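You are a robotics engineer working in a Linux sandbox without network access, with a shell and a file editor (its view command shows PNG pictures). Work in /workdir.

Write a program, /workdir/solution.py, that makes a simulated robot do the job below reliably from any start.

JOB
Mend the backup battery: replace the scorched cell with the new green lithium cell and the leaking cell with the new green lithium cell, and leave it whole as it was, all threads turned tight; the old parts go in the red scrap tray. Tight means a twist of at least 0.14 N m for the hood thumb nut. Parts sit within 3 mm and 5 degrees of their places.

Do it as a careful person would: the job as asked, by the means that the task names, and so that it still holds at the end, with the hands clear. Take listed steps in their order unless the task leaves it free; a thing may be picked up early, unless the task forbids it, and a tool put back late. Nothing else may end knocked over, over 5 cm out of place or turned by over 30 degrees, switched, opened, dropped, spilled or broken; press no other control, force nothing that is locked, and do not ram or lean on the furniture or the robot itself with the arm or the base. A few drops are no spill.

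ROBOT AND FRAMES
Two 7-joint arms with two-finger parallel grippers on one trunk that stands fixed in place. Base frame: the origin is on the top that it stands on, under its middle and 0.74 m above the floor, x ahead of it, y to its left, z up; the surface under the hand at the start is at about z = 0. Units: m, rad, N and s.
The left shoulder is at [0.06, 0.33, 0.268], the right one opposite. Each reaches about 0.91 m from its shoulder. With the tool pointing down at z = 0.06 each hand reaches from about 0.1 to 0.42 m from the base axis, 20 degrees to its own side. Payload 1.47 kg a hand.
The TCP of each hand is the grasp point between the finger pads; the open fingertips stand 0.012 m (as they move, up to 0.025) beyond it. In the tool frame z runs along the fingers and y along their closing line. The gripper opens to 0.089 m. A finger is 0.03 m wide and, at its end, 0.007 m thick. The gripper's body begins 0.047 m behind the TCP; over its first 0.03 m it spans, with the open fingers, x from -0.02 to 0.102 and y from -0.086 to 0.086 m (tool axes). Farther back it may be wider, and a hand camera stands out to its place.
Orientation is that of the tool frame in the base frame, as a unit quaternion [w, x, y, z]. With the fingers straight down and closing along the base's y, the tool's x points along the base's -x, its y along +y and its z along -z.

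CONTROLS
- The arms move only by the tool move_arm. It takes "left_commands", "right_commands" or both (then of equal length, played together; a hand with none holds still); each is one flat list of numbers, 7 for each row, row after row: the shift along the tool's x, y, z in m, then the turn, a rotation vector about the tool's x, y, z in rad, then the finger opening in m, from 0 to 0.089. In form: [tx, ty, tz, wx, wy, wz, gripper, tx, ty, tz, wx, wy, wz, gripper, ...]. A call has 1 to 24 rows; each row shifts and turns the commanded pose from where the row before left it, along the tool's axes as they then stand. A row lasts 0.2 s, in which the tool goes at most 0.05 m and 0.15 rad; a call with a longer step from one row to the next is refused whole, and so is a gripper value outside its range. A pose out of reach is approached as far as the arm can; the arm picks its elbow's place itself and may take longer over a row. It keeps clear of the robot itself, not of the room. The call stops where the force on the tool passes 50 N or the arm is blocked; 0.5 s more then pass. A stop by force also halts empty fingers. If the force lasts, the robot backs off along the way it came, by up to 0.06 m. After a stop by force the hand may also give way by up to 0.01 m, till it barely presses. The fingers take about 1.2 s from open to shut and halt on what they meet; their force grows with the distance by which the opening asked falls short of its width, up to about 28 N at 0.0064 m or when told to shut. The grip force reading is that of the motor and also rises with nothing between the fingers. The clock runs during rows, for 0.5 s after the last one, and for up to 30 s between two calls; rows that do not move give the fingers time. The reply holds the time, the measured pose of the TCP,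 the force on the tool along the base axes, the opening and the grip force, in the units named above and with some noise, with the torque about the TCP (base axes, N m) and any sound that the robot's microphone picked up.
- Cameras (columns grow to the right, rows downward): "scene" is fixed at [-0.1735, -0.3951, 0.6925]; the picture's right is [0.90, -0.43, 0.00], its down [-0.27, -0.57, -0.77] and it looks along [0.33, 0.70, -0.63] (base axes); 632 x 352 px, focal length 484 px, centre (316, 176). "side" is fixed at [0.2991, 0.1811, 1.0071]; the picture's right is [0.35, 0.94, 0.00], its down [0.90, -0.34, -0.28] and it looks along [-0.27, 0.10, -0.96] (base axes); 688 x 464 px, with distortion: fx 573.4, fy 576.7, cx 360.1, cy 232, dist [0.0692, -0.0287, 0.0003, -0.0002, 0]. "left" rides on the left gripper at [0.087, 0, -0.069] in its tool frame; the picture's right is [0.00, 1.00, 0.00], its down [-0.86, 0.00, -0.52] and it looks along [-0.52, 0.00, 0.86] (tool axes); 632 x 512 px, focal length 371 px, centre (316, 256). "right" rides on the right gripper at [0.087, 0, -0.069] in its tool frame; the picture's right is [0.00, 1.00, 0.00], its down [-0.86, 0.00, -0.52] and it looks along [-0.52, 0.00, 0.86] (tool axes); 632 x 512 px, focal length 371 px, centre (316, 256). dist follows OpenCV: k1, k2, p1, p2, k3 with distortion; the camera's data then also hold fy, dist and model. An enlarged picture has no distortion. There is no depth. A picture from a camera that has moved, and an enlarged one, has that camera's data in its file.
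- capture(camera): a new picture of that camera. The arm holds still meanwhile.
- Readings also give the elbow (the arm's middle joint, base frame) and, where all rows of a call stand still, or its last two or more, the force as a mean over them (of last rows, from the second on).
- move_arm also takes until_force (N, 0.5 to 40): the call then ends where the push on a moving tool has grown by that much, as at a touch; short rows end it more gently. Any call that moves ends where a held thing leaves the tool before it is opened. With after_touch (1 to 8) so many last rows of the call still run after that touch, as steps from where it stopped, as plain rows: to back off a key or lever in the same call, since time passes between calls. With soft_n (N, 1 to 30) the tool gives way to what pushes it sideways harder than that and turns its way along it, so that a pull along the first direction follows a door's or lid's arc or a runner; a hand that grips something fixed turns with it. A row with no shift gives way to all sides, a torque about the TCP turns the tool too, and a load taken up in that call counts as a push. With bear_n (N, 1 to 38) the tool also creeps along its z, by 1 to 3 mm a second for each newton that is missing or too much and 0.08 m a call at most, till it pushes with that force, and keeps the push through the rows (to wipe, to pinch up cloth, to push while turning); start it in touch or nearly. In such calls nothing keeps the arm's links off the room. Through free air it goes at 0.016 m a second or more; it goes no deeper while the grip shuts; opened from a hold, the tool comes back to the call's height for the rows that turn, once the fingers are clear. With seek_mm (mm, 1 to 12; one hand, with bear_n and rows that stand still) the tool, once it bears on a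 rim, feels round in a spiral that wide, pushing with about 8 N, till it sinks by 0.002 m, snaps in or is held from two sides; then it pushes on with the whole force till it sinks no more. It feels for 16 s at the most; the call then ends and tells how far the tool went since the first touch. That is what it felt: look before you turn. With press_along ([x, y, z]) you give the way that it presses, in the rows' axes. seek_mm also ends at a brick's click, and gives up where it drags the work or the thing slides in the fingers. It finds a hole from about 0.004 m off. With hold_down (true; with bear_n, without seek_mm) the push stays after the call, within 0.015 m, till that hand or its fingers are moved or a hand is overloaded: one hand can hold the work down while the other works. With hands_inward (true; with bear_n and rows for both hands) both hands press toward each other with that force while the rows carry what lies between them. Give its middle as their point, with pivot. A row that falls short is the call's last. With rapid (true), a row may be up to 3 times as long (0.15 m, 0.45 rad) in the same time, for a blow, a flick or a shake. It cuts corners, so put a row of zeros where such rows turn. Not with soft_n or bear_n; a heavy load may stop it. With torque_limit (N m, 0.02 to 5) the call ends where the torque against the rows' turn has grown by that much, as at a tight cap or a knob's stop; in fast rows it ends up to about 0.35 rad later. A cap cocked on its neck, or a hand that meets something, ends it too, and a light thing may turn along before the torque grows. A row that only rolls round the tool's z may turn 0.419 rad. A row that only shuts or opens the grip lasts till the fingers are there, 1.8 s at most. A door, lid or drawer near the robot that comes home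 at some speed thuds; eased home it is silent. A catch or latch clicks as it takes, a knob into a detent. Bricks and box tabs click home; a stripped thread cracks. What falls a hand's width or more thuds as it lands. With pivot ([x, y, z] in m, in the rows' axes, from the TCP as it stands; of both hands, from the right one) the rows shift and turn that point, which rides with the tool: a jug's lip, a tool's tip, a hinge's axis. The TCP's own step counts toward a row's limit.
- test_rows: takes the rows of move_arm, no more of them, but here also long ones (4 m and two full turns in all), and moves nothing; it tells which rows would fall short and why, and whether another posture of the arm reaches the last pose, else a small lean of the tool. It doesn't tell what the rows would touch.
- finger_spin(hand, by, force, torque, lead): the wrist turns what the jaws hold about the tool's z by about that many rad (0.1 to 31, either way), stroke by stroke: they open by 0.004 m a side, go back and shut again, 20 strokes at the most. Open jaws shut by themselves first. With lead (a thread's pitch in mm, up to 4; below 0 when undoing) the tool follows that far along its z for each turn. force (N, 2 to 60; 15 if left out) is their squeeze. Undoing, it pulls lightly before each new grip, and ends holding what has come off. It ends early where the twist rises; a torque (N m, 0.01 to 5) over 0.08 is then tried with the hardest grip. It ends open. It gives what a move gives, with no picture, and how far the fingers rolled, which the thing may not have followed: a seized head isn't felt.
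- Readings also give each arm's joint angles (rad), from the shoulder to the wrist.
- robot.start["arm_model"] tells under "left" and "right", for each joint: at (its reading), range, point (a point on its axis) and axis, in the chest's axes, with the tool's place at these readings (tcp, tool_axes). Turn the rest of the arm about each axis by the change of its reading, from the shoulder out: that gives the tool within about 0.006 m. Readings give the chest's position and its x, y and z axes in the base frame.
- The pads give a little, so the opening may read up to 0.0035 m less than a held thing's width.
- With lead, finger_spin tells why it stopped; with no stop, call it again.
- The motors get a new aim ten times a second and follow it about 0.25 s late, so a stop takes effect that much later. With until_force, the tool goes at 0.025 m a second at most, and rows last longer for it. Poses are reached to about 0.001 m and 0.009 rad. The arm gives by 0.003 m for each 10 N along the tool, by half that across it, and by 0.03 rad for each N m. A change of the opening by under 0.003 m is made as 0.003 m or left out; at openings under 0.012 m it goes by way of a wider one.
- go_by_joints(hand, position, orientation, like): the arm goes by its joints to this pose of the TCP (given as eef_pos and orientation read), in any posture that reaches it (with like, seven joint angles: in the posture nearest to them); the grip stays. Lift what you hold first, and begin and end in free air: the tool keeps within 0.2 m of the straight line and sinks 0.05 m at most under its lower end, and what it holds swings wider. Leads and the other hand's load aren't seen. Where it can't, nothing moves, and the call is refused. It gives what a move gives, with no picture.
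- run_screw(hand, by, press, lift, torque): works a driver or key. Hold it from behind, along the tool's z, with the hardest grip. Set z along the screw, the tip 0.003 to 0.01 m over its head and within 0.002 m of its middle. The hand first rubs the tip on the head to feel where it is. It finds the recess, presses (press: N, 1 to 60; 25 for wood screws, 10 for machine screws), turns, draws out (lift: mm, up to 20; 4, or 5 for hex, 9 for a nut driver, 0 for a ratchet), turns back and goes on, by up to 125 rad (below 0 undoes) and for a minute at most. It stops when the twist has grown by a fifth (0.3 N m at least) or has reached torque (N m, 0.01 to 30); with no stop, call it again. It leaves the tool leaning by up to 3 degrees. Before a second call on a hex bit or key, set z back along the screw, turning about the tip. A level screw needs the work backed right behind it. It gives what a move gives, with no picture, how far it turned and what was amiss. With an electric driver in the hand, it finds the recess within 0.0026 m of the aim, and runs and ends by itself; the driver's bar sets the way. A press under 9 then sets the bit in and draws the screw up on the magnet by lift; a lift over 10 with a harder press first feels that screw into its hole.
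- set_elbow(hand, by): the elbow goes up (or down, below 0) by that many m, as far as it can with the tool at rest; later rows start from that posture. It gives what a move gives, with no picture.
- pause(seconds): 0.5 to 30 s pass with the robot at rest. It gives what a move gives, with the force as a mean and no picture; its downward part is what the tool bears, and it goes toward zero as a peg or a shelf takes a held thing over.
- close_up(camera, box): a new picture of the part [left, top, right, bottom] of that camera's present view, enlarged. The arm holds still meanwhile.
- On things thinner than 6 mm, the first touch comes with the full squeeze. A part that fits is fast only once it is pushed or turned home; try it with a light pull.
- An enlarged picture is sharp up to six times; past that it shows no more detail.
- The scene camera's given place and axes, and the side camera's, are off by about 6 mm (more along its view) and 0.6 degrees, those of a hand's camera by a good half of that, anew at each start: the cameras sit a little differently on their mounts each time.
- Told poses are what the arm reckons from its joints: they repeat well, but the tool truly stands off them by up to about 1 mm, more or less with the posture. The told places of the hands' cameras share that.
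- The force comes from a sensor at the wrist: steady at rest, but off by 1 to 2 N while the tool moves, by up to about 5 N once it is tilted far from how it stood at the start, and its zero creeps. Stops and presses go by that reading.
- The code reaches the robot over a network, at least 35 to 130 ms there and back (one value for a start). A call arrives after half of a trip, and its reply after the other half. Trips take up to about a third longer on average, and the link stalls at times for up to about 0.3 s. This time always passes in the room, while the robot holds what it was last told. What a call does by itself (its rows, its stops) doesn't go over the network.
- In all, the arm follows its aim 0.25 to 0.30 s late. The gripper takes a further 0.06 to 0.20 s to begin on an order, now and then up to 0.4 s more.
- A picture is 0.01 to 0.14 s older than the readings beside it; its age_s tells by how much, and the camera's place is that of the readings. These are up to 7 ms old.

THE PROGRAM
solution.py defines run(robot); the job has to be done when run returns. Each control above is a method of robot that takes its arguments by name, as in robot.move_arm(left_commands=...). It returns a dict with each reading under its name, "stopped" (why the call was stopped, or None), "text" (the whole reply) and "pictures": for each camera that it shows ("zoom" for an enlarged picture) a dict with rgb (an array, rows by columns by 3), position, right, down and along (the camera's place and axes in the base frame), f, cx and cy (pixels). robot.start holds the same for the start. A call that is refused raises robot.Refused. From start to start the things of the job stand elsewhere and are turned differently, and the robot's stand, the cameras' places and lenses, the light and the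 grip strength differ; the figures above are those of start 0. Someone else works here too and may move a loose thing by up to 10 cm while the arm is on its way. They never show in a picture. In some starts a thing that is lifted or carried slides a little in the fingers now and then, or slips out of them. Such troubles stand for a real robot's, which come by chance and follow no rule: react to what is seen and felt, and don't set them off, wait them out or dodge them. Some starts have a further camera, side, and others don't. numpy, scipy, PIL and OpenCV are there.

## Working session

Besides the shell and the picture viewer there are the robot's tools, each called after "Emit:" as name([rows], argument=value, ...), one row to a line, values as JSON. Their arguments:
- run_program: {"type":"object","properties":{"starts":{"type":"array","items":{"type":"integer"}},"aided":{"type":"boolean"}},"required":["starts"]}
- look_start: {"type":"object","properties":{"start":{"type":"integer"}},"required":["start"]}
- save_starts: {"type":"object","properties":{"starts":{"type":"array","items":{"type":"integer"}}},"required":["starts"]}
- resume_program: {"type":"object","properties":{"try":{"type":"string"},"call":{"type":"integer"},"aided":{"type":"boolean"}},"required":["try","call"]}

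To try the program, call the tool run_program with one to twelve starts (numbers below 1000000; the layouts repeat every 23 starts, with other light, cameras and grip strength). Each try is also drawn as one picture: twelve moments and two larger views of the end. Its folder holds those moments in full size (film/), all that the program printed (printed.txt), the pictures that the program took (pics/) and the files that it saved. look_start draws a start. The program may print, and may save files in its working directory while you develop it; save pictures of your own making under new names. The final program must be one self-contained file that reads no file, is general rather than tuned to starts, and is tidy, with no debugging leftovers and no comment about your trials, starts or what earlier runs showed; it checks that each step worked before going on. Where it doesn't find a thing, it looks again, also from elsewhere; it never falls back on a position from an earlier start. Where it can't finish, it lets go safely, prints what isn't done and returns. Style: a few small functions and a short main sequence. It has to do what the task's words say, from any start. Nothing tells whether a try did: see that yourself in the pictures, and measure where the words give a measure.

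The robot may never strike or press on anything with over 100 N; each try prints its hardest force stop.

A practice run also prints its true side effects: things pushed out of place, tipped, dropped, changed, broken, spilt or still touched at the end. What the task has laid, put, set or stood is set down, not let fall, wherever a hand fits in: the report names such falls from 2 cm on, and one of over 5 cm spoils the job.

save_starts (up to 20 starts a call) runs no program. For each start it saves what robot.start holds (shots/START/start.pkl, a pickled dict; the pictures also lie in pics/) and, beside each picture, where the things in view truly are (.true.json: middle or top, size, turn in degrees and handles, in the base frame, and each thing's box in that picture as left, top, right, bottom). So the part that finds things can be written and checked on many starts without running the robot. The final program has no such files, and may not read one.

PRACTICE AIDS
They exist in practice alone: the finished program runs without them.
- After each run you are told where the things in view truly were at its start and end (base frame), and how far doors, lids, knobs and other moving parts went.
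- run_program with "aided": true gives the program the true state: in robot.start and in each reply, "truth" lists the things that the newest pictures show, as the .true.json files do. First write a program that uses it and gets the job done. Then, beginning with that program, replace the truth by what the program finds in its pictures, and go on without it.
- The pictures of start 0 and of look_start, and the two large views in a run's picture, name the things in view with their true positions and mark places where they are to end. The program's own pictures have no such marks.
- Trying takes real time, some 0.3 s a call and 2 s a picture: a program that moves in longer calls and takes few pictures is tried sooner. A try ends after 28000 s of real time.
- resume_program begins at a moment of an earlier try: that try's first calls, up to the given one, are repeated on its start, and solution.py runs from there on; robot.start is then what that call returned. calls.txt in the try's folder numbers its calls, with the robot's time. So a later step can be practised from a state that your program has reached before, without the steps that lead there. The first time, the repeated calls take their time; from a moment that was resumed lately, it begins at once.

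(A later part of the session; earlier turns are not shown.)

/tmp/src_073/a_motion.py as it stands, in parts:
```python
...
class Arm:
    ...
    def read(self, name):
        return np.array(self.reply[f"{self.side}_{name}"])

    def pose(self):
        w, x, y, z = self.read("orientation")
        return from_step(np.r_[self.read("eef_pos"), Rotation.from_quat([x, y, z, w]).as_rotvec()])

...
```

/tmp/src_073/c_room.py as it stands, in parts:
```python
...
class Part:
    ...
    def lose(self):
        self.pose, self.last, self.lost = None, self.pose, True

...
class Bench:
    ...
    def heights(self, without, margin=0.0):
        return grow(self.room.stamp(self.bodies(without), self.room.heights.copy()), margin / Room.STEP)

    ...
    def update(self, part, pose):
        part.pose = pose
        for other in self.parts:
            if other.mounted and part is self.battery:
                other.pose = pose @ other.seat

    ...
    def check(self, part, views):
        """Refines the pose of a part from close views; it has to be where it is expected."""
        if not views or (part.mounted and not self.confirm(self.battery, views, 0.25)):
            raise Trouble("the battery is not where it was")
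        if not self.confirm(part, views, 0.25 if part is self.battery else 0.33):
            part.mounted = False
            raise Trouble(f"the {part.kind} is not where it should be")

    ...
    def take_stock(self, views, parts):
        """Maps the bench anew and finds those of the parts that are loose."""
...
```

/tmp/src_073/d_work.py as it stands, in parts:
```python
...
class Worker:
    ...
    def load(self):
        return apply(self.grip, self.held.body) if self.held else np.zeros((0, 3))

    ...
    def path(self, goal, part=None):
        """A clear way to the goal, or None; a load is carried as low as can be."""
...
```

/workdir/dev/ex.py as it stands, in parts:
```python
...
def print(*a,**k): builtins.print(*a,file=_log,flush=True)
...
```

Emit:
run_program(starts=[176,177,178,179,180,181,182,183])

```text
start 176: the simulator could not run this start; take another

start 177: the program ran to its end; ended at 1195 s after 1028 calls; force stops 0; side effects: none; picture: runs/073_start177/film.png
truly, at the start (base frame, m): backup battery base middle [0.301, 0.161, 0.054], turned -86.0 degrees; green lithium cell middle [0.298, 0.206, 0.043], turned -86.0 degrees; green lithium cell middle [0.171, 0.361, 0.039], turned -110.0 degrees; green lithium cell middle [0.302, 0.146, 0.043], turned -86.0 degrees; green lithium cell middle [0.243, 0.435, 0.009], turned 116.0 degrees; red contact board middle [0.301, 0.161, 0.083], turned -86.0 degrees; grey battery hood middle [0.301, 0.161, 0.082], turned -86.0 degrees; hood thumb nut middle [0.296, 0.235, 0.1], turned -86.0 degrees; hood thumb nut middle [0.305, 0.087, 0.1], turned -86.0 degrees; scorched cell middle [0.3, 0.176, 0.043], turned -86.0 degrees; leaking cell middle [0.304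, 0.116, 0.043], turned -86.0 degrees; red scrap tray top [0.161, 0.002, 0.004], turned 7.0 degrees; battery leaflet middle [0.521, 0.102, 0.133], turned -89.0 degrees; blue cloth middle [0.43, 0.475, 0.022], its own corners [[0.35, 0.515, 0.009], [0.375, 0.485, 0.001], [0.477, 0.376, 0.001], [0.423, 0.557, 0.006]], 21% lying open; new cell holder middle [0.181, 0.402, 0.01], turned -64.0 degrees; teal t-shirt middle [0.479, -0.233, 0.035], its own corners (two of the hem, then the upper outer ends) [[0.56, -0.237, 0.002], [0.484, -0.256, 0.001], [0.463, -0.134, 0.001], [0.54, -0.306, 0.003]], the middle of its top edge [0.387, -0.18, 0.002], 17% lying open
truly, at the end (base frame, m): backup battery base middle [0.299, 0.163, 0.054], turned -87.0 degrees; green lithium cell middle [0.296, 0.208, 0.043], turned -87.0 degrees; green lithium cell middle [0.298, 0.178, 0.043], turned 155.0 degrees; green lithium cell middle [0.3, 0.148, 0.043], turned -87.0 degrees; green lithium cell middle [0.301, 0.118, 0.043], turned -86.0 degrees; red contact board middle [0.299, 0.163, 0.083], turned -87.0 degrees; grey battery hood middle [0.298, 0.163, 0.082], turned -87.0 degrees; hood thumb nut middle [0.295, 0.237, 0.1], turned 46.0 degrees; hood thumb nut middle [0.303, 0.089, 0.1], turned 12.0 degrees; scorched cell middle [0.158, 0.026, 0.037], turned -90.0 degrees; leaking cell middle [0.178, 0.004, 0.037], turned -60.0 degrees; red scrap tray top [0.161, 0.002, 0.004], turned 7.0 degrees; folded teal t-shirt middle [0.293, -0.461, 0.031], turned -89.0 degrees; six pole terminal middle [0.188, 0.252, 0.011], turned -92.0 degrees; folded teal t-shirt middle [0.301, -0.456, 0.01], turned -91.0 degrees; new cell holder middle [0.181, 0.402, 0.01], turned -64.0 degrees
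The battery is mended.

start 178: the program ran to its end; ended at 3407 s after 2615 calls; force stops 0; side effects: none; picture: runs/073_start178/film.png
truly, at the start (base frame, m): backup battery base middle [0.288, 0.159, 0.054], turned -91.0 degrees; green lithium cell middle [0.289, 0.204, 0.043], turned -91.0 degrees; green lithium cell middle [0.192, 0.228, 0.009], turned 118.0 degrees; green lithium cell middle [0.288, 0.144, 0.043], turned -91.0 degrees; green lithium cell middle [0.241, 0.288, 0.009], turned 16.0 degrees; grey battery hood middle [0.288, 0.159, 0.082], turned -91.0 degrees; hood thumb nut middle [0.289, 0.233, 0.1], turned -91.0 degrees; hood thumb nut middle [0.287, 0.085, 0.1], turned -91.0 degrees; scorched cell middle [0.288, 0.174, 0.043], turned -91.0 degrees; leaking cell middle [0.287, 0.114, 0.043], turned -91.0 degrees; red scrap tray top [0.135, -0.041, 0.004], turned -176.0 degrees; battery leaflet middle [0.438, 0.058, 0.133], turned -90.0 degrees; blue cloth middle [0.431, 0.425, 0.022], its own corners [[0.35, 0.464, 0.009], [0.375, 0.434, 0.001], [0.477, 0.326, 0.001], [0.423, 0.507, 0.006]], 21% lying open; new cell holder middle [0.209, 0.365, 0.01], turned -74.0 degrees; six pole terminal middle [0.192, 0.194, 0.011], turned -95.0 degrees; teal t-shirt middle [0.479, -0.283, 0.035], its own corners (two of the hem, then the upper outer ends) [[0.56, -0.288, 0.002], [0.484, -0.306, 0.001], [0.463, -0.185, 0.001], [0.54, -0.356, 0.003]], the middle of its top edge [0.387, -0.231, 0.002], 17% lying open
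truly, at the end (base frame, m): backup battery base middle [0.288, 0.159, 0.054], turned -91.0 degrees; green lithium cell middle [0.289, 0.204, 0.043], turned -91.0 degrees; green lithium cell middle [0.284, 0.412, 0.033], turned -44.0 degrees; green lithium cell middle [0.288, 0.144, 0.043], turned -91.0 degrees; green lithium cell middle [0.296, 0.027, 0.033], turned 174.0 degrees; grey battery hood middle [0.289, 0.158, 0.083], turned -91.0 degrees; hood thumb nut middle [0.033, 0.1, 0.007], turned -104.0 degrees; hood thumb nut middle [0.176, 0.087, 0.007], turned 81.0 degrees; scorched cell middle [0.288, 0.174, 0.043], turned -91.0 degrees; leaking cell middle [0.287, 0.114, 0.043], turned -91.0 degrees; red scrap tray top [0.135, -0.041, 0.004], turned -176.0 degrees; folded teal t-shirt middle [0.293, -0.511, 0.031], turned -89.0 degrees; folded teal t-shirt middle [0.301, -0.506, 0.01], turned -91.0 degrees; six pole terminal middle [0.192, 0.194, 0.011], turned -95.0 degrees; red scrap tray middle [0.135, -0.041, 0.014], turned 4.0 degrees; relay box middle [0.228, -0.298, 0.013], turned -90.0 degrees
stand up spares: the new cell has left the fingers
stand up spares: the new cell has left the fingers
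take off nut: the nut has left the fingers
take off nut: the nut does not go down
take off nut: the nut is out of reach
take off nut: the nut cannot be stood up
take off nut: the nut is out of reach
take off nut: the nut cannot be stood up
take off nut: the nut cannot be stood up
take off nut: the nut cannot be stood up
Not done: 'take off nut' and the steps after it.

start 179: the program ran to its end; ended at 1483 s after 1206 calls; force stops 0; side effects: none; picture: runs/073_start179/film.png
truly, at the start (base frame, m): backup battery base middle [0.111, 0.163, 0.054], turned -114.0 degrees; green lithium cell middle [0.111, 0.462, 0.009], turned 85.0 degrees; green lithium cell middle [0.236, 0.473, 0.033], turned 112.0 degrees; grey battery hood middle [0.111, 0.163, 0.082], turned -114.0 degrees; hood thumb nut middle [0.141, 0.231, 0.1], turned -114.0 degrees; hood thumb nut middle [0.081, 0.095, 0.1], turned -114.0 degrees; red scrap tray top [0.203, -0.029, 0.004], turned 87.0 degrees; battery leaflet middle [0.464, 0.165, 0.133], turned -94.0 degrees; blue cloth middle [0.431, 0.525, 0.022], its own corners [[0.35, 0.564, 0.009], [0.375, 0.534, 0.001], [0.477, 0.426, 0.001], [0.423, 0.607, 0.006]], 21% lying open; red scrap tray middle [0.203, -0.029, 0.014], turned -93.0 degrees; teal t-shirt middle [0.479, -0.183, 0.035], its own corners (two of the hem, then the upper outer ends) [[0.56, -0.188, 0.002], [0.484, -0.206, 0.001], [0.463, -0.085, 0.001], [0.54, -0.256, 0.003]], the middle of its top edge [0.387, -0.131, 0.002], 17% lying open; new cell holder middle [0.183, 0.419, 0.01], turned -95.0 degrees; relay box middle [0.228, -0.198, 0.013], turned -90.0 degrees; six pole terminal middle [0.188, 0.302, 0.011], turned -92.0 degrees
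truly, at the end (base frame, m): backup battery base middle [0.112, 0.164, 0.054], turned -114.0 degrees; green lithium cell middle [0.118, 0.178, 0.043], turned -34.0 degrees; grey battery hood middle [0.112, 0.163, 0.082], turned -114.0 degrees; hood thumb nut middle [0.142, 0.232, 0.1], turned -68.0 degrees; hood thumb nut middle [0.082, 0.096, 0.1], turned 35.0 degrees; scorched cell middle [0.204, -0.009, 0.037], turned -90.0 degrees; leaking cell middle [0.228, -0.03, 0.037], turned -60.0 degrees; red scrap tray top [0.203, -0.029, 0.004], turned 87.0 degrees; folded teal t-shirt middle [0.293, -0.411, 0.031], turned -89.0 degrees; folded teal t-shirt middle [0.301, -0.406, 0.01], turned -91.0 degrees; red scrap tray middle [0.203, -0.029, 0.014], turned -93.0 degrees; purple gel jar middle [0.048, -0.098, 0.023], turned -11.0 degrees; relay box middle [0.228, -0.198, 0.013], turned -90.0 degrees; new cell holder middle [0.183, 0.419, 0.01], turned -95.0 degrees; battery leaflet middle [0.464, 0.165, 0.133], turned -94.0 degrees; teal t-shirt middle [0.479, -0.183, 0.035], its own corners (two of the hem, then the upper outer ends) [[0.56, -0.188, 0.002], [0.484, -0.206, 0.001], [0.463, -0.085, 0.001], [0.54, -0.256, 0.003]], the middle of its top edge [0.387, -0.131, 0.002], 17% lying open
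mount nut: the nut is not between the fingers
The battery is mended.

start 180: the program ran to its end; ended at 1226 s after 1069 calls; force stops 0; side effects: none; picture: runs/073_start180/film.png
truly, at the start (base frame, m): backup battery base middle [0.253, 0.174, 0.054], turned -130.0 degrees; green lithium cell middle [0.282, 0.209, 0.043], turned -130.0 degrees; green lithium cell middle [0.154, 0.515, 0.009], turned 9.0 degrees; green lithium cell middle [0.243, 0.163, 0.043], turned -130.0 degrees; green lithium cell middle [0.206, 0.369, 0.033], turned -16.0 degrees; grey battery hood middle [0.253, 0.174, 0.082], turned -130.0 degrees; hood thumb nut middle [0.301, 0.231, 0.1], turned -130.0 degrees; hood thumb nut middle [0.205, 0.118, 0.1], turned -130.0 degrees; scorched cell middle [0.262, 0.186, 0.043], turned -130.0 degrees; leaking cell middle [0.224, 0.14, 0.043], turned -130.0 degrees; red scrap tray top [0.166, -0.03, 0.004], turned 102.0 degrees; battery leaflet middle [0.471, 0.156, 0.133], turned -89.0 degrees; blue cloth middle [0.43, 0.525, 0.022], its own corners [[0.35, 0.565, 0.009], [0.375, 0.535, 0.001], [0.477, 0.426, 0.001], [0.423, 0.607, 0.006]], 21% lying open; new cell holder middle [0.188, 0.432, 0.01], turned -90.0 degrees; teal t-shirt middle [0.479, -0.183, 0.035], its own corners (two of the hem, then the upper outer ends) [[0.56, -0.187, 0.002], [0.484, -0.206, 0.001], [0.463, -0.084, 0.001], [0.54, -0.256, 0.003]], the middle of its top edge [0.387, -0.13, 0.002], 17% lying open; red scrap tray middle [0.166, -0.03, 0.014], turned -78.0 degrees
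truly, at the end (base frame, m): backup battery base middle [0.252, 0.176, 0.054], turned -132.0 degrees; green lithium cell middle [0.282, 0.21, 0.043], turned -132.0 degrees; green lithium cell middle [0.222, 0.143, 0.043], turned 169.0 degrees; green lithium cell middle [0.242, 0.165, 0.043], turned -132.0 degrees; green lithium cell middle [0.262, 0.188, 0.043], turned 17.0 degrees; grey battery hood middle [0.252, 0.176, 0.082], turned -132.0 degrees; hood thumb nut middle [0.302, 0.231, 0.1], turned 14.0 degrees; hood thumb nut middle [0.203, 0.121, 0.1], turned 37.0 degrees; scorched cell middle [0.161, -0.009, 0.037], turned 90.0 degrees; leaking cell middle [0.17, -0.048, 0.037], turned -90.0 degrees; red scrap tray top [0.166, -0.03, 0.004], turned 102.0 degrees; folded teal t-shirt middle [0.293, -0.411, 0.031], turned -89.0 degrees; folded teal t-shirt middle [0.301, -0.406, 0.01], turned -91.0 degrees; six pole terminal middle [0.188, 0.302, 0.011], turned -92.0 degrees; red scrap tray middle [0.166, -0.03, 0.014], turned -78.0 degrees; battery leaflet middle [0.471, 0.156, 0.133], turned -89.0 degrees
The battery is mended.

start 181: the program ran to its end; ended at 1125 s after 942 calls; force stops 0; side effects: none; picture: runs/073_start181/film.png
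truly, at the start (base frame, m): backup battery base middle [0.143, 0.078, 0.054], turned -75.0 degrees; green lithium cell middle [0.131, 0.121, 0.043], turned -75.0 degrees; green lithium cell middle [0.237, 0.385, 0.033], turned -30.0 degrees; green lithium cell middle [0.147, 0.063, 0.043], turned -75.0 degrees; green lithium cell middle [0.161, 0.286, 0.039], turned -3.0 degrees; grey battery hood middle [0.143, 0.078, 0.082], turned -75.0 degrees; hood thumb nut middle [0.124, 0.149, 0.1], turned -75.0 degrees; hood thumb nut middle [0.162, 0.006, 0.1], turned -75.0 degrees; scorched cell middle [0.139, 0.092, 0.043], turned -75.0 degrees; leaking cell middle [0.154, 0.034, 0.043], turned -75.0 degrees; red scrap tray top [0.173, -0.113, 0.004], turned 77.0 degrees; battery leaflet middle [0.449, 0.075, 0.133], turned -95.0 degrees; blue cloth middle [0.43, 0.425, 0.022], its own corners [[0.35, 0.465, 0.009], [0.375, 0.435, 0.001], [0.477, 0.326, 0.001], [0.423, 0.507, 0.006]], 21% lying open; new cell holder middle [0.174, 0.337, 0.01], turned -78.0 degrees; six pole terminal middle [0.188, 0.202, 0.011], turned -92.0 degrees; red scrap tray middle [0.173, -0.113, 0.014], turned -103.0 degrees
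truly, at the end (base frame, m): backup battery base middle [0.146, 0.08, 0.054], turned -76.0 degrees; green lithium cell middle [0.135, 0.123, 0.043], turned -76.0 degrees; green lithium cell middle [0.158, 0.036, 0.043], turned -123.0 degrees; green lithium cell middle [0.15, 0.065, 0.043], turned -76.0 degrees; green lithium cell middle [0.143, 0.094, 0.043], turned -61.0 degrees; red contact board middle [0.147, 0.08, 0.083], turned -76.0 degrees; grey battery hood middle [0.147, 0.08, 0.082], turned -76.0 degrees; hood thumb nut middle [0.128, 0.152, 0.1], turned 76.0 degrees; hood thumb nut middle [0.165, 0.008, 0.1], turned 38.0 degrees; scorched cell middle [0.178, -0.094, 0.037], turned -90.0 degrees; leaking cell middle [0.196, -0.118, 0.037], turned -60.0 degrees; red scrap tray top [0.173, -0.113, 0.004], turned 77.0 degrees; six pole terminal middle [0.188, 0.202, 0.011], turned -92.0 degrees; folded teal t-shirt middle [0.293, -0.511, 0.031], turned -89.0 degrees; folded teal t-shirt middle [0.302, -0.506, 0.01], turned -91.0 degrees; new cell holder middle [0.174, 0.337, 0.01], turned -78.0 degrees
The battery is mended.

start 182: the program ran to its end; ended at 1355 s after 1076 calls; force stops 0; side effects: none; picture: runs/073_start182/film.png
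truly, at the start (base frame, m): backup battery base middle [0.111, 0.162, 0.054], turned -81.0 degrees; green lithium cell middle [0.226, 0.397, 0.033], turned 171.0 degrees; green lithium cell middle [0.227, 0.279, 0.033], turned 66.0 degrees; red contact board middle [0.111, 0.162, 0.083], turned -81.0 degrees; grey battery hood middle [0.111, 0.162, 0.082], turned -81.0 degrees; hood thumb nut middle [0.1, 0.235, 0.1], turned -81.0 degrees; hood thumb nut middle [0.122, 0.089, 0.1], turned -81.0 degrees; leaking cell middle [0.118, 0.118, 0.043], turned -81.0 degrees; red scrap tray top [0.221, -0.12, 0.004], turned 152.0 degrees; battery leaflet middle [0.448, 0.078, 0.133], turned -85.0 degrees; teal t-shirt middle [0.479, -0.283, 0.035], its own corners (two of the hem, then the upper outer ends) [[0.56, -0.287, 0.002], [0.484, -0.306, 0.001], [0.463, -0.184, 0.001], [0.54, -0.356, 0.003]], the middle of its top edge [0.387, -0.23, 0.002], 17% lying open; red scrap tray middle [0.221, -0.12, 0.014], turned -28.0 degrees; blue cloth middle [0.43, 0.425, 0.022], its own corners [[0.35, 0.465, 0.009], [0.375, 0.435, 0.001], [0.477, 0.326, 0.001], [0.423, 0.507, 0.006]], 21% lying open; six pole terminal middle [0.188, 0.202, 0.011], turned -92.0 degrees
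truly, at the end (base frame, m): backup battery base middle [0.109, 0.162, 0.054], turned -82.0 degrees; green lithium cell middle [0.107, 0.177, 0.043], turned -7.0 degrees; grey battery hood middle [0.11, 0.162, 0.082], turned -82.0 degrees; hood thumb nut middle [0.098, 0.235, 0.1], turned 89.0 degrees; hood thumb nut middle [0.12, 0.089, 0.1], turned 62.0 degrees; red scrap tray top [0.221, -0.12, 0.004], turned 152.0 degrees; six pole terminal middle [0.188, 0.202, 0.011], turned -92.0 degrees; folded teal t-shirt middle [0.293, -0.511, 0.031], turned -89.0 degrees; folded teal t-shirt middle [0.302, -0.506, 0.01], turned -91.0 degrees; relay box middle [0.228, -0.298, 0.013], turned -90.0 degrees; new cell holder middle [0.158, 0.345, 0.01], turned -84.0 degrees; teal t-shirt middle [0.479, -0.283, 0.035], its own corners (two of the hem, then the upper outer ends) [[0.56, -0.287, 0.002], [0.484, -0.306, 0.001], [0.463, -0.184, 0.001], [0.54, -0.356, 0.003]], the middle of its top edge [0.387, -0.23, 0.002], 17% lying open; battery leaflet middle [0.448, 0.078, 0.133], turned -85.0 degrees
mount board: the fingers missed the board
The battery is mended.

start 183: the program ran to its end; ended at 1224 s after 1061 calls; force stops 0; side effects: none; picture: runs/073_start183/film.png
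truly, at the start (base frame, m): backup battery base middle [0.278, 0.083, 0.054], turned -82.0 degrees; green lithium cell middle [0.272, 0.128, 0.043], turned -82.0 degrees; green lithium cell middle [0.13, 0.259, 0.009], turned -84.0 degrees; green lithium cell middle [0.28, 0.069, 0.043], turned -82.0 degrees; green lithium cell middle [0.261, 0.347, 0.009], turned -91.0 degrees; red contact board middle [0.278, 0.083, 0.083], turned -82.0 degrees; grey battery hood middle [0.278, 0.083, 0.082], turned -82.0 degrees; hood thumb nut middle [0.268, 0.157, 0.1], turned -82.0 degrees; hood thumb nut middle [0.288, 0.01, 0.1], turned -82.0 degrees; scorched cell middle [0.276, 0.098, 0.043], turned -82.0 degrees; leaking cell middle [0.284, 0.039, 0.043], turned -82.0 degrees; red scrap tray top [0.135, -0.054, 0.004], turned -16.0 degrees; battery leaflet middle [0.448, 0.048, 0.133], turned -90.0 degrees; blue cloth middle [0.43, 0.425, 0.022], its own corners [[0.35, 0.465, 0.009], [0.375, 0.435, 0.001], [0.477, 0.326, 0.001], [0.423, 0.507, 0.006]], 21% lying open; teal t-shirt middle [0.479, -0.283, 0.035], its own corners (two of the hem, then the upper outer ends) [[0.56, -0.287, 0.002], [0.484, -0.306, 0.001], [0.463, -0.184, 0.001], [0.54, -0.356, 0.003]], the middle of its top edge [0.387, -0.23, 0.002], 17% lying open; new cell holder middle [0.198, 0.304, 0.01], turned -91.0 degrees
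truly, at the end (base frame, m): backup battery base middle [0.277, 0.082, 0.054], turned -81.0 degrees; green lithium cell middle [0.27, 0.126, 0.043], turned -82.0 degrees; green lithium cell middle [0.284, 0.037, 0.043], turned 68.0 degrees; green lithium cell middle [0.279, 0.067, 0.043], turned -81.0 degrees; green lithium cell middle [0.275, 0.096, 0.043], turned 40.0 degrees; red contact board middle [0.277, 0.081, 0.083], turned -82.0 degrees; grey battery hood middle [0.276, 0.081, 0.082], turned -82.0 degrees; hood thumb nut middle [0.266, 0.155, 0.1], turned 154.0 degrees; hood thumb nut middle [0.288, 0.008, 0.1], turned 127.0 degrees; scorched cell middle [0.142, -0.029, 0.037], turned -90.0 degrees; leaking cell middle [0.152, -0.055, 0.037], turned -60.0 degrees; red scrap tray top [0.135, -0.054, 0.004], turned -16.0 degrees; six pole terminal middle [0.188, 0.202, 0.011], turned -92.0 degrees; folded teal t-shirt middle [0.293, -0.511, 0.031], turned -89.0 degrees; new cell holder middle [0.198, 0.304, 0.01], turned -91.0 degrees; folded teal t-shirt middle [0.302, -0.506, 0.01], turned -91.0 degrees
The battery is mended.
```

```bash
cd /workdir; ls runs/073_start178 runs/073_start178/film; ls runs/073_start178/pics | wc -l; head -c 600 runs/073_start178/calls.txt; echo; grep -n -i "left the\|stop" runs/073_start178/calls.txt | cut -c1-200 | head -20
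```

```text
runs/073_start178:
calls.txt
film
film.png
pics
printed.txt
solution.py

runs/073_start178/film:
00_0s.png
01_98s.png
02_162s.png
03_312s.png
04_604s.png
05_827s.png
06_1134s.png
07_1405s.png
08_1935s.png
09_2650s.png
10_2938s.png
11_3407s.png
998
1 1.4 s move_arm
2 2.3 s go_by_joints
3 5.7 s move_arm
4 6.5 s move_arm
5 7.4 s move_arm
6 9.4 s move_arm
7 10.2 s move_arm
8 10.4 s test_rows
9 12.2 s move_arm
10 12.3 s capture
11 12.4 s test_rows
12 15.5 s move_arm
13 15.6 s capture
14 15.7 s test_rows
15 18.7 s move_arm
16 20.2 s set_elbow
17 20.3 s capture
18 20.4 s test_rows
19 23.9 s move_arm
20 24.8 s set_elbow
21 24.9 s capture
22 25.1 s test_rows
23 27.0 s move_arm
24 27.1 s capture
25 27.3 s test_rows
26 29.7 s move_arm
27 29.8 s capture
28 29.9 s test_rows
29 32.9 s move_arm
30 33.1 s capture
31 33.2 s test_rows
32 36.4 s move_arm
```

View /workdir/runs/073_start178/film.png

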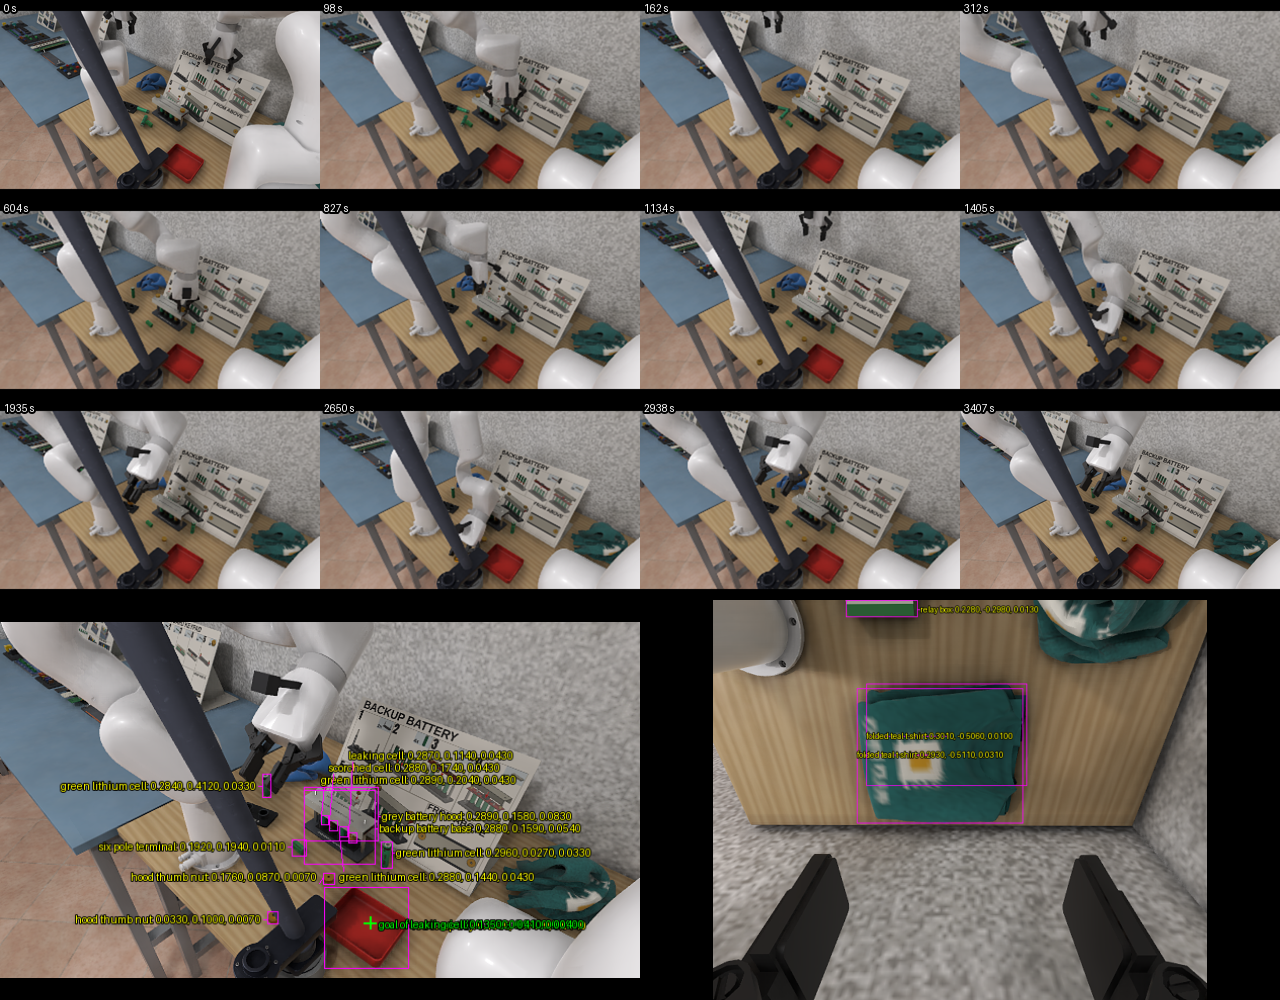

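```bash
cd /workdir && ls runs/073_start178/pics | head -8; ls runs/073_start178/pics | tail -3; cat runs/073_start178/pics/$(ls runs/073_start178/pics | grep json | sed -n 100p); python3 - <<'E'
import glob,json,numpy as np
caps=[l.split() for l in open('/workdir/runs/073_start178/calls.txt') if 'capture' in l]
js=sorted(glob.glob('/workdir/runs/073_start178/pics/*left.json'))
print(len(caps),len(js))
out=[]
for c,j in zip(caps,js[len(js)-len(caps):]):
    d=json.load(open(j)); p=d['position']
    if float(c[1])>950 and p[2]<0.36 and float(c[1])<2200: out.append('%s:%s t%s (%.2f %.2f %.2f)'%(j.split('/')[-1][:3],c[0],c[1],*p))
print('\n'.join(out))
E
```

```text
000_left.json
000_left.png
000_right.json
000_right.png
000_scene.json
000_scene.png
000_side.json
000_side.png
992_left.png
997_left.json
997_left.png
{"position": [0.5497, 0.2756, 0.4101], "right": [0.1045, -0.9946, 0.0004], "down": [-0.8503, -0.089, 0.5187], "along": [-0.5158, -0.0546, -0.855], "f": 371.3, "cx": 316.0, "cy": 256.0, "age_s": 0.125}495 496
139:689 t951.7 (0.05 0.12 0.18)
139:697 t969.1 (0.10 0.16 0.31)
144:799 t1116.6 (0.05 0.10 0.18)
144:803 t1120.6 (0.05 0.12 0.18)
145:807 t1124.7 (0.10 0.16 0.31)
146:811 t1128.9 (0.05 0.11 0.14)
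146:814 t1131.2 (0.05 0.11 0.15)
147:817 t1134.6 (0.05 0.10 0.16)
147:820 t1137.0 (0.05 0.10 0.18)
148:826 t1143.7 (0.05 0.11 0.18)
148:829 t1147.0 (0.05 0.11 0.24)
149:834 t1157.0 (0.04 0.15 0.18)
149:837 t1160.3 (0.05 0.10 0.14)
150:840 t1163.4 (0.05 0.10 0.15)
151:851 t1186.2 (0.05 0.10 0.18)
152:856 t1193.0 (0.05 0.11 0.18)
152:865 t1214.5 (0.05 0.11 0.24)
153:873 t1219.8 (0.05 0.10 0.14)
153:881 t1239.5 (0.05 0.10 0.15)
155:889 t1248.5 (0.05 0.10 0.18)
155:898 t1264.1 (0.05 0.11 0.18)
155:903 t1266.8 (0.05 0.11 0.24)
156:906 t1268.5 (0.04 0.15 0.18)
156:909 t1270.9 (0.05 0.10 0.14)
157:917 t1287.5 (0.05 0.10 0.15)
157:920 t1290.7 (0.05 0.10 0.15)
158:925 t1294.2 (0.05 0.10 0.18)
159:933 t1304.7 (0.05 0.11 0.18)
159:938 t1307.2 (0.05 0.11 0.24)
159:941 t1309.0 (0.05 0.15 0.18)
159:944 t1311.3 (0.29 0.31 0.20)
160:952 t1327.8 (0.05 0.10 0.14)
160:955 t1331.0 (0.05 0.10 0.15)
161:960 t1334.7 (0.05 0.10 0.15)
162:968 t1345.2 (0.05 0.10 0.18)
162:973 t1347.8 (0.05 0.11 0.18)
162:976 t1349.5 (0.05 0.11 0.24)
162:979 t1351.9 (0.29 0.21 0.20)
163:990 t1371.6 (0.05 0.10 0.14)
164:995 t1375.2 (0.05 0.10 0.15)
165:1008 t1388.2 (0.05 0.10 0.18)
165:1011 t1390.0 (0.19 0.18 0.20)
166:1014 t1392.4 (0.05 0.11 0.18)
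166:1022 t1409.1 (0.05 0.11 0.24)
167:1030 t1416.2 (0.05 0.10 0.14)
167:1038 t1428.5 (0.05 0.10 0.15)
169:1046 t1432.7 (0.05 0.10 0.18)
169:1049 t1435.1 (0.05 0.11 0.18)
170:1057 t1451.7 (0.05 0.11 0.24)
171:1065 t1458.8 (0.05 0.10 0.14)
171:1073 t1469.2 (0.05 0.10 0.15)
172:1081 t1473.6 (0.05 0.10 0.18)
173:1084 t1475.9 (0.05 0.11 0.18)
173:1092 t1492.5 (0.05 0.11 0.24)
174:1100 t1499.5 (0.05 0.10 0.14)
175:1108 t1511.6 (0.05 0.10 0.15)
175:1116 t1516.0 (0.11 0.24 0.11)
176:1119 t1518.4 (0.05 0.10 0.18)
177:1127 t1535.1 (0.05 0.11 0.18)
177:1130 t1538.3 (0.05 0.11 0.24)
178:1143 t1554.1 (0.05 0.10 0.14)
178:1148 t1556.7 (0.05 0.10 0.15)
180:1154 t1560.8 (0.05 0.10 0.18)
180:1162 t1577.4 (0.05 0.11 0.18)
180:1165 t1580.8 (0.11 0.24 0.12)
181:1170 t1585.1 (0.05 0.11 0.24)
182:1183 t1599.8 (0.05 0.10 0.14)
182:1186 t1601.5 (0.05 0.10 0.15)
183:1197 t1620.5 (0.05 0.10 0.18)
188:1245 t1680.8 (0.05 0.11 0.18)
188:1248 t1684.0 (0.05 0.11 0.24)
188:1256 t1698.3 (0.26 0.45 0.12)
189:1259 t1700.0 (0.05 0.10 0.14)
189:1262 t1702.3 (0.05 0.10 0.15)
191:1273 t1721.9 (0.05 0.10 0.18)
191:1278 t1725.2 (0.05 0.11 0.18)
192:1286 t1735.5 (0.05 0.11 0.24)
193:1294 t1739.9 (0.05 0.10 0.14)
193:1297 t1742.2 (0.05 0.10 0.15)
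194:1305 t1758.5 (0.05 0.10 0.22)
194:1308 t1761.7 (0.05 0.10 0.18)
195:1313 t1766.2 (0.05 0.11 0.18)
195:1321 t1778.7 (0.05 0.11 0.24)
196:1329 t1783.2 (0.05 0.10 0.14)
197:1334 t1794.1 (0.05 0.10 0.15)
197:1345 t1818.7 (0.05 0.10 0.22)
197:1348 t1821.1 (0.26 0.45 0.15)
198:1352 t1825.2 (0.05 0.10 0.18)
198:1356 t1829.4 (0.05 0.11 0.18)
199:1359 t1831.7 (0.05 0.11 0.24)
200:1365 t1838.3 (0.05 0.10 0.14)
200:1368 t1842.0 (0.05 0.10 0.15)
201:1371 t1845.4 (0.05 0.10 0.22)
201:1374 t1848.7 (0.05 0.10 0.18)
202:1380 t1861.6 (0.05 0.11 0.18)
202:1383 t1863.3 (0.05 0.11 0.24)
202:1397 t1896.1 (0.29 0.45 0.14)
203:1400 t1899.4 (0.05 0.10 0.14)
204:1405 t1903.2 (0.05 0.10 0.15)
204:1413 t1913.6 (0.05 0.10 0.22)
205:1418 t1916.2 (0.05 0.10 0.18)
205:1421 t1917.9 (0.05 0.11 0.18)
206:1424 t1919.7 (0.05 0.11 0.24)
206:1434 t1929.6 (0.39 0.42 0.14)
207:1439 t1935.4 (0.05 0.10 0.14)
207:1448 t1956.8 (0.05 0.10 0.15)
208:1453 t1959.3 (0.05 0.10 0.22)
208:1456 t1961.1 (0.05 0.10 0.18)
209:1459 t1963.4 (0.05 0.11 0.18)
209:1467 t1980.4 (0.05 0.11 0.24)
210:1475 t1989.2 (0.05 0.10 0.14)
210:1484 t2010.6 (0.39 0.31 0.20)
211:1489 t2013.2 (0.05 0.10 0.15)
211:1492 t2014.9 (0.05 0.10 0.22)
212:1495 t2016.6 (0.05 0.10 0.18)
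212:1502 t2022.8 (0.05 0.11 0.18)
213:1505 t2025.9 (0.05 0.11 0.24)
214:1518 t2040.5 (0.05 0.10 0.14)
214:1523 t2043.0 (0.05 0.10 0.15)
215:1526 t2044.8 (0.05 0.10 0.22)
216:1529 t2046.6 (0.05 0.10 0.18)
216:1536 t2052.8 (0.05 0.11 0.18)
216:1539 t2055.9 (0.05 0.11 0.24)
217:1552 t2069.4 (0.05 0.10 0.14)
218:1557 t2072.0 (0.05 0.10 0.15)
218:1560 t2073.8 (0.05 0.10 0.22)
219:1563 t2076.1 (0.05 0.10 0.18)
219:1571 t2093.1 (0.31 0.39 0.14)
220:1574 t2096.6 (0.05 0.11 0.18)
220:1579 t2102.4 (0.05 0.11 0.24)
221:1593 t2126.5 (0.05 0.10 0.14)
221:1596 t2128.2 (0.05 0.10 0.15)
222:1599 t2130.5 (0.05 0.10 0.22)
223:1607 t2147.5 (0.05 0.10 0.18)
223:1610 t2150.6 (0.05 0.11 0.18)
223:1615 t2156.5 (0.05 0.11 0.24)
223:1624 t2178.3 (0.31 0.39 0.15)
224:1632 t2182.6 (0.05 0.10 0.14)
225:1635 t2184.9 (0.05 0.10 0.15)
```

```bash
cd /workdir && cat > dev/raw.py <<'E'
import glob,json,sys,numpy as np,cv2
run,a,b=sys.argv[1],int(sys.argv[2]),int(sys.argv[3]); pt=np.array([float(v) for v in sys.argv[4].split(',')]) if len(sys.argv)>4 else None
zmax=float(sys.argv[5]) if len(sys.argv)>5 else 0.36
js=sorted((int(j.split('/')[-1].split('_')[0]),j) for j in glob.glob('/workdir/runs/%s/pics/*left.json'%run))
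tiles=[]
for n,j in js:
    d=json.load(open(j)); p=np.array(d['position'])
    if a<=n<=b and p[2]<zmax:
        im=cv2.imread(j[:-4]+'png')
        im=cv2.resize(im,(316,256),interpolation=cv2.INTER_AREA)
        cv2.putText(im,'%d (%.2f %.2f %.2f)'%(n,*p),(3,14),0,0.45,(0,255,255),1)
        tiles.append(im)
tiles=tiles[:20]; print(len(tiles))
while len(tiles)%4: tiles.append(tiles[0]*0)
cv2.imwrite('/tmp/m.png',np.vstack([np.hstack(tiles[i:i+4]) for i in range(0,len(tiles),4)]))
E
awk '$2>900 && $2<920' runs/073_start178/calls.txt | head -3; ls runs/073_start178/pics | grep json | sort -n | sed -n '150,156p'; python3 dev/raw.py 073_start178 660 1000
```

```text
651 901.0 s move_arm
652 903.6 s move_arm
653 904.6 s set_elbow
965_left.json
968_left.json
976_left.json
979_left.json
984_left.json
992_left.json
997_left.json
20
```

View /tmp/m.png

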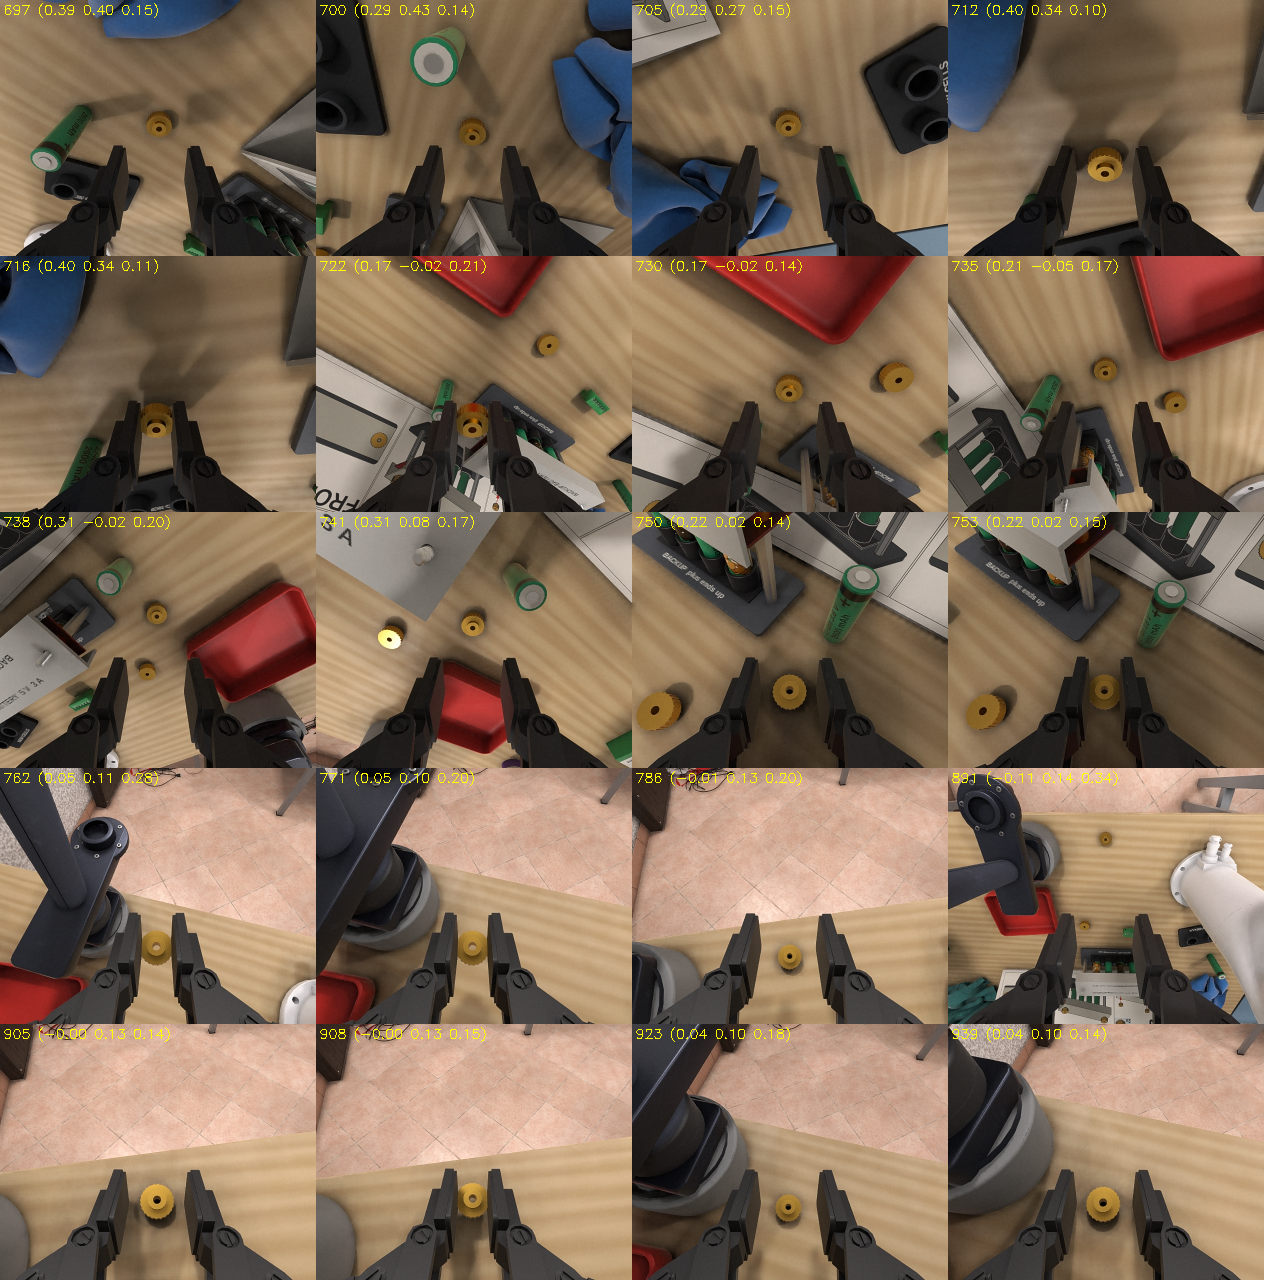

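```bash
cd /workdir && cat > dev/offline.py <<'E'
import glob,json,sys,numpy as np,cv2,types
def code(note=lambda *a,**k:None):
    G={'note':note,'__name__':'job'}; exec('\n'.join(open(f).read() for f in sorted(glob.glob('/workdir/src/*.py'))),G); return G
def pics(run,a,b):
    out=[]
    for n,j in sorted((int(j.split('/')[-1].split('_')[0]),j) for j in glob.glob('/workdir/runs/%s/pics/*left.json'%run)):
        if a<=n<=b:
            d=json.load(open(j)); d['rgb']=cv2.imread(j[:-4]+'png')[...,::-1].copy(); d['n']=n; out.append(d)
    return out
def hidden(G,d,opening=0.089):
    cam=G['shift'](*d['position']); cam[:3,:3]=np.c_[d['right'],d['down'],d['along']]
    m=G['shift'](0.087,0,-0.069); m[:3,:3]=np.c_[(0,1,0),(-0.855,0,-0.5187),(-0.5187,0,0.855)]
    return [G['apply'](cam@G['inv'](m),p) for p in G['finger_boxes'](opening)]
def first(G,run):
    P=pics(run,1,75)[:16]; P=[(d,hidden(G,d)) for d in P]; wood=G['wood_colour'](P[:10])
    views=[G['View'](d,wood,h) for d,h in P]; b=G['Bench']()
    b.take_stock(views[:10],[b.battery]); nuts=sorted((n.pose[:3,3] for n in b.nuts),key=G['radius'],reverse=True)
    b.update(b.battery,G['calibrate'](views,nuts)); b.check(b.battery,views[-3:]); b.take_stock(views,b.parts)
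    return b,wood
def survey(G,b,wood,run,a,z):
    P=[d for d in pics(run,a,z) if d['position'][2]>0.39][:10]
    b.take_stock([G['View'](d,wood,hidden(G,d)) for d in P],b.parts); return [d['n'] for d in P]
E
cat > /tmp/t.py <<'E'
import sys; sys.path.insert(0,'/workdir/dev')
from offline import *
import pickle
G=code(); run='073_start178'
b,wood=first(G,run)
for p in b.nuts+b.spares:
    p.mounted=False; p.lose()
print(survey(G,b,wood,run,790,890))
for p in b.parts: print(p.kind,p.mounted,None if p.pose is None else (p.pose[:3,3].round(3),p.pose[2,2].round(2)))
pickle.dump(dict(parts=[dict(vars(q)) for q in b.parts],h=b.room.heights),open('/tmp/st178.pk','wb'))
h=b.heights(None); im=cv2.applyColorMap(np.uint8(np.clip(h/0.15,0,1)*255),cv2.COLORMAP_JET)[::-1,::-1]
cv2.imwrite('/tmp/m.png',cv2.resize(im,None,fx=3,fy=3,interpolation=cv2.INTER_NEAREST))
E
time python3 /tmp/t.py
```

```text
[801, 805, 809, 813, 828, 855, 859, 863, 867, 870]
battery False (array([ 0.288,  0.159, -0.   ]), np.float64(1.0))
tray False (array([ 0.133, -0.04 ,  0.026]), np.float64(1.0))
holder False (array([0.208, 0.365, 0.019]), np.float64(1.0))
hood True (array([0.288, 0.159, 0.094]), np.float64(1.0))
board True (array([0.288, 0.159, 0.077]), np.float64(1.0))
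nut False (array([0.176, 0.088, 0.013]), np.float64(1.0))
nut False (array([-0.023,  0.136,  0.   ]), np.float64(-1.0))
new cell False (array([0.284, 0.413, 0.065]), np.float64(1.0))
new cell False (array([0.296, 0.028, 0.065]), np.float64(1.0))
old cell True (array([0.287, 0.114, 0.075]), np.float64(1.0))
old cell True (array([0.288, 0.144, 0.075]), np.float64(1.0))
old cell True (array([0.288, 0.174, 0.075]), np.float64(1.0))
old cell True (array([0.289, 0.204, 0.075]), np.float64(1.0))
real	0m54.147s
user	0m53.958s
sys	0m0.881s
```

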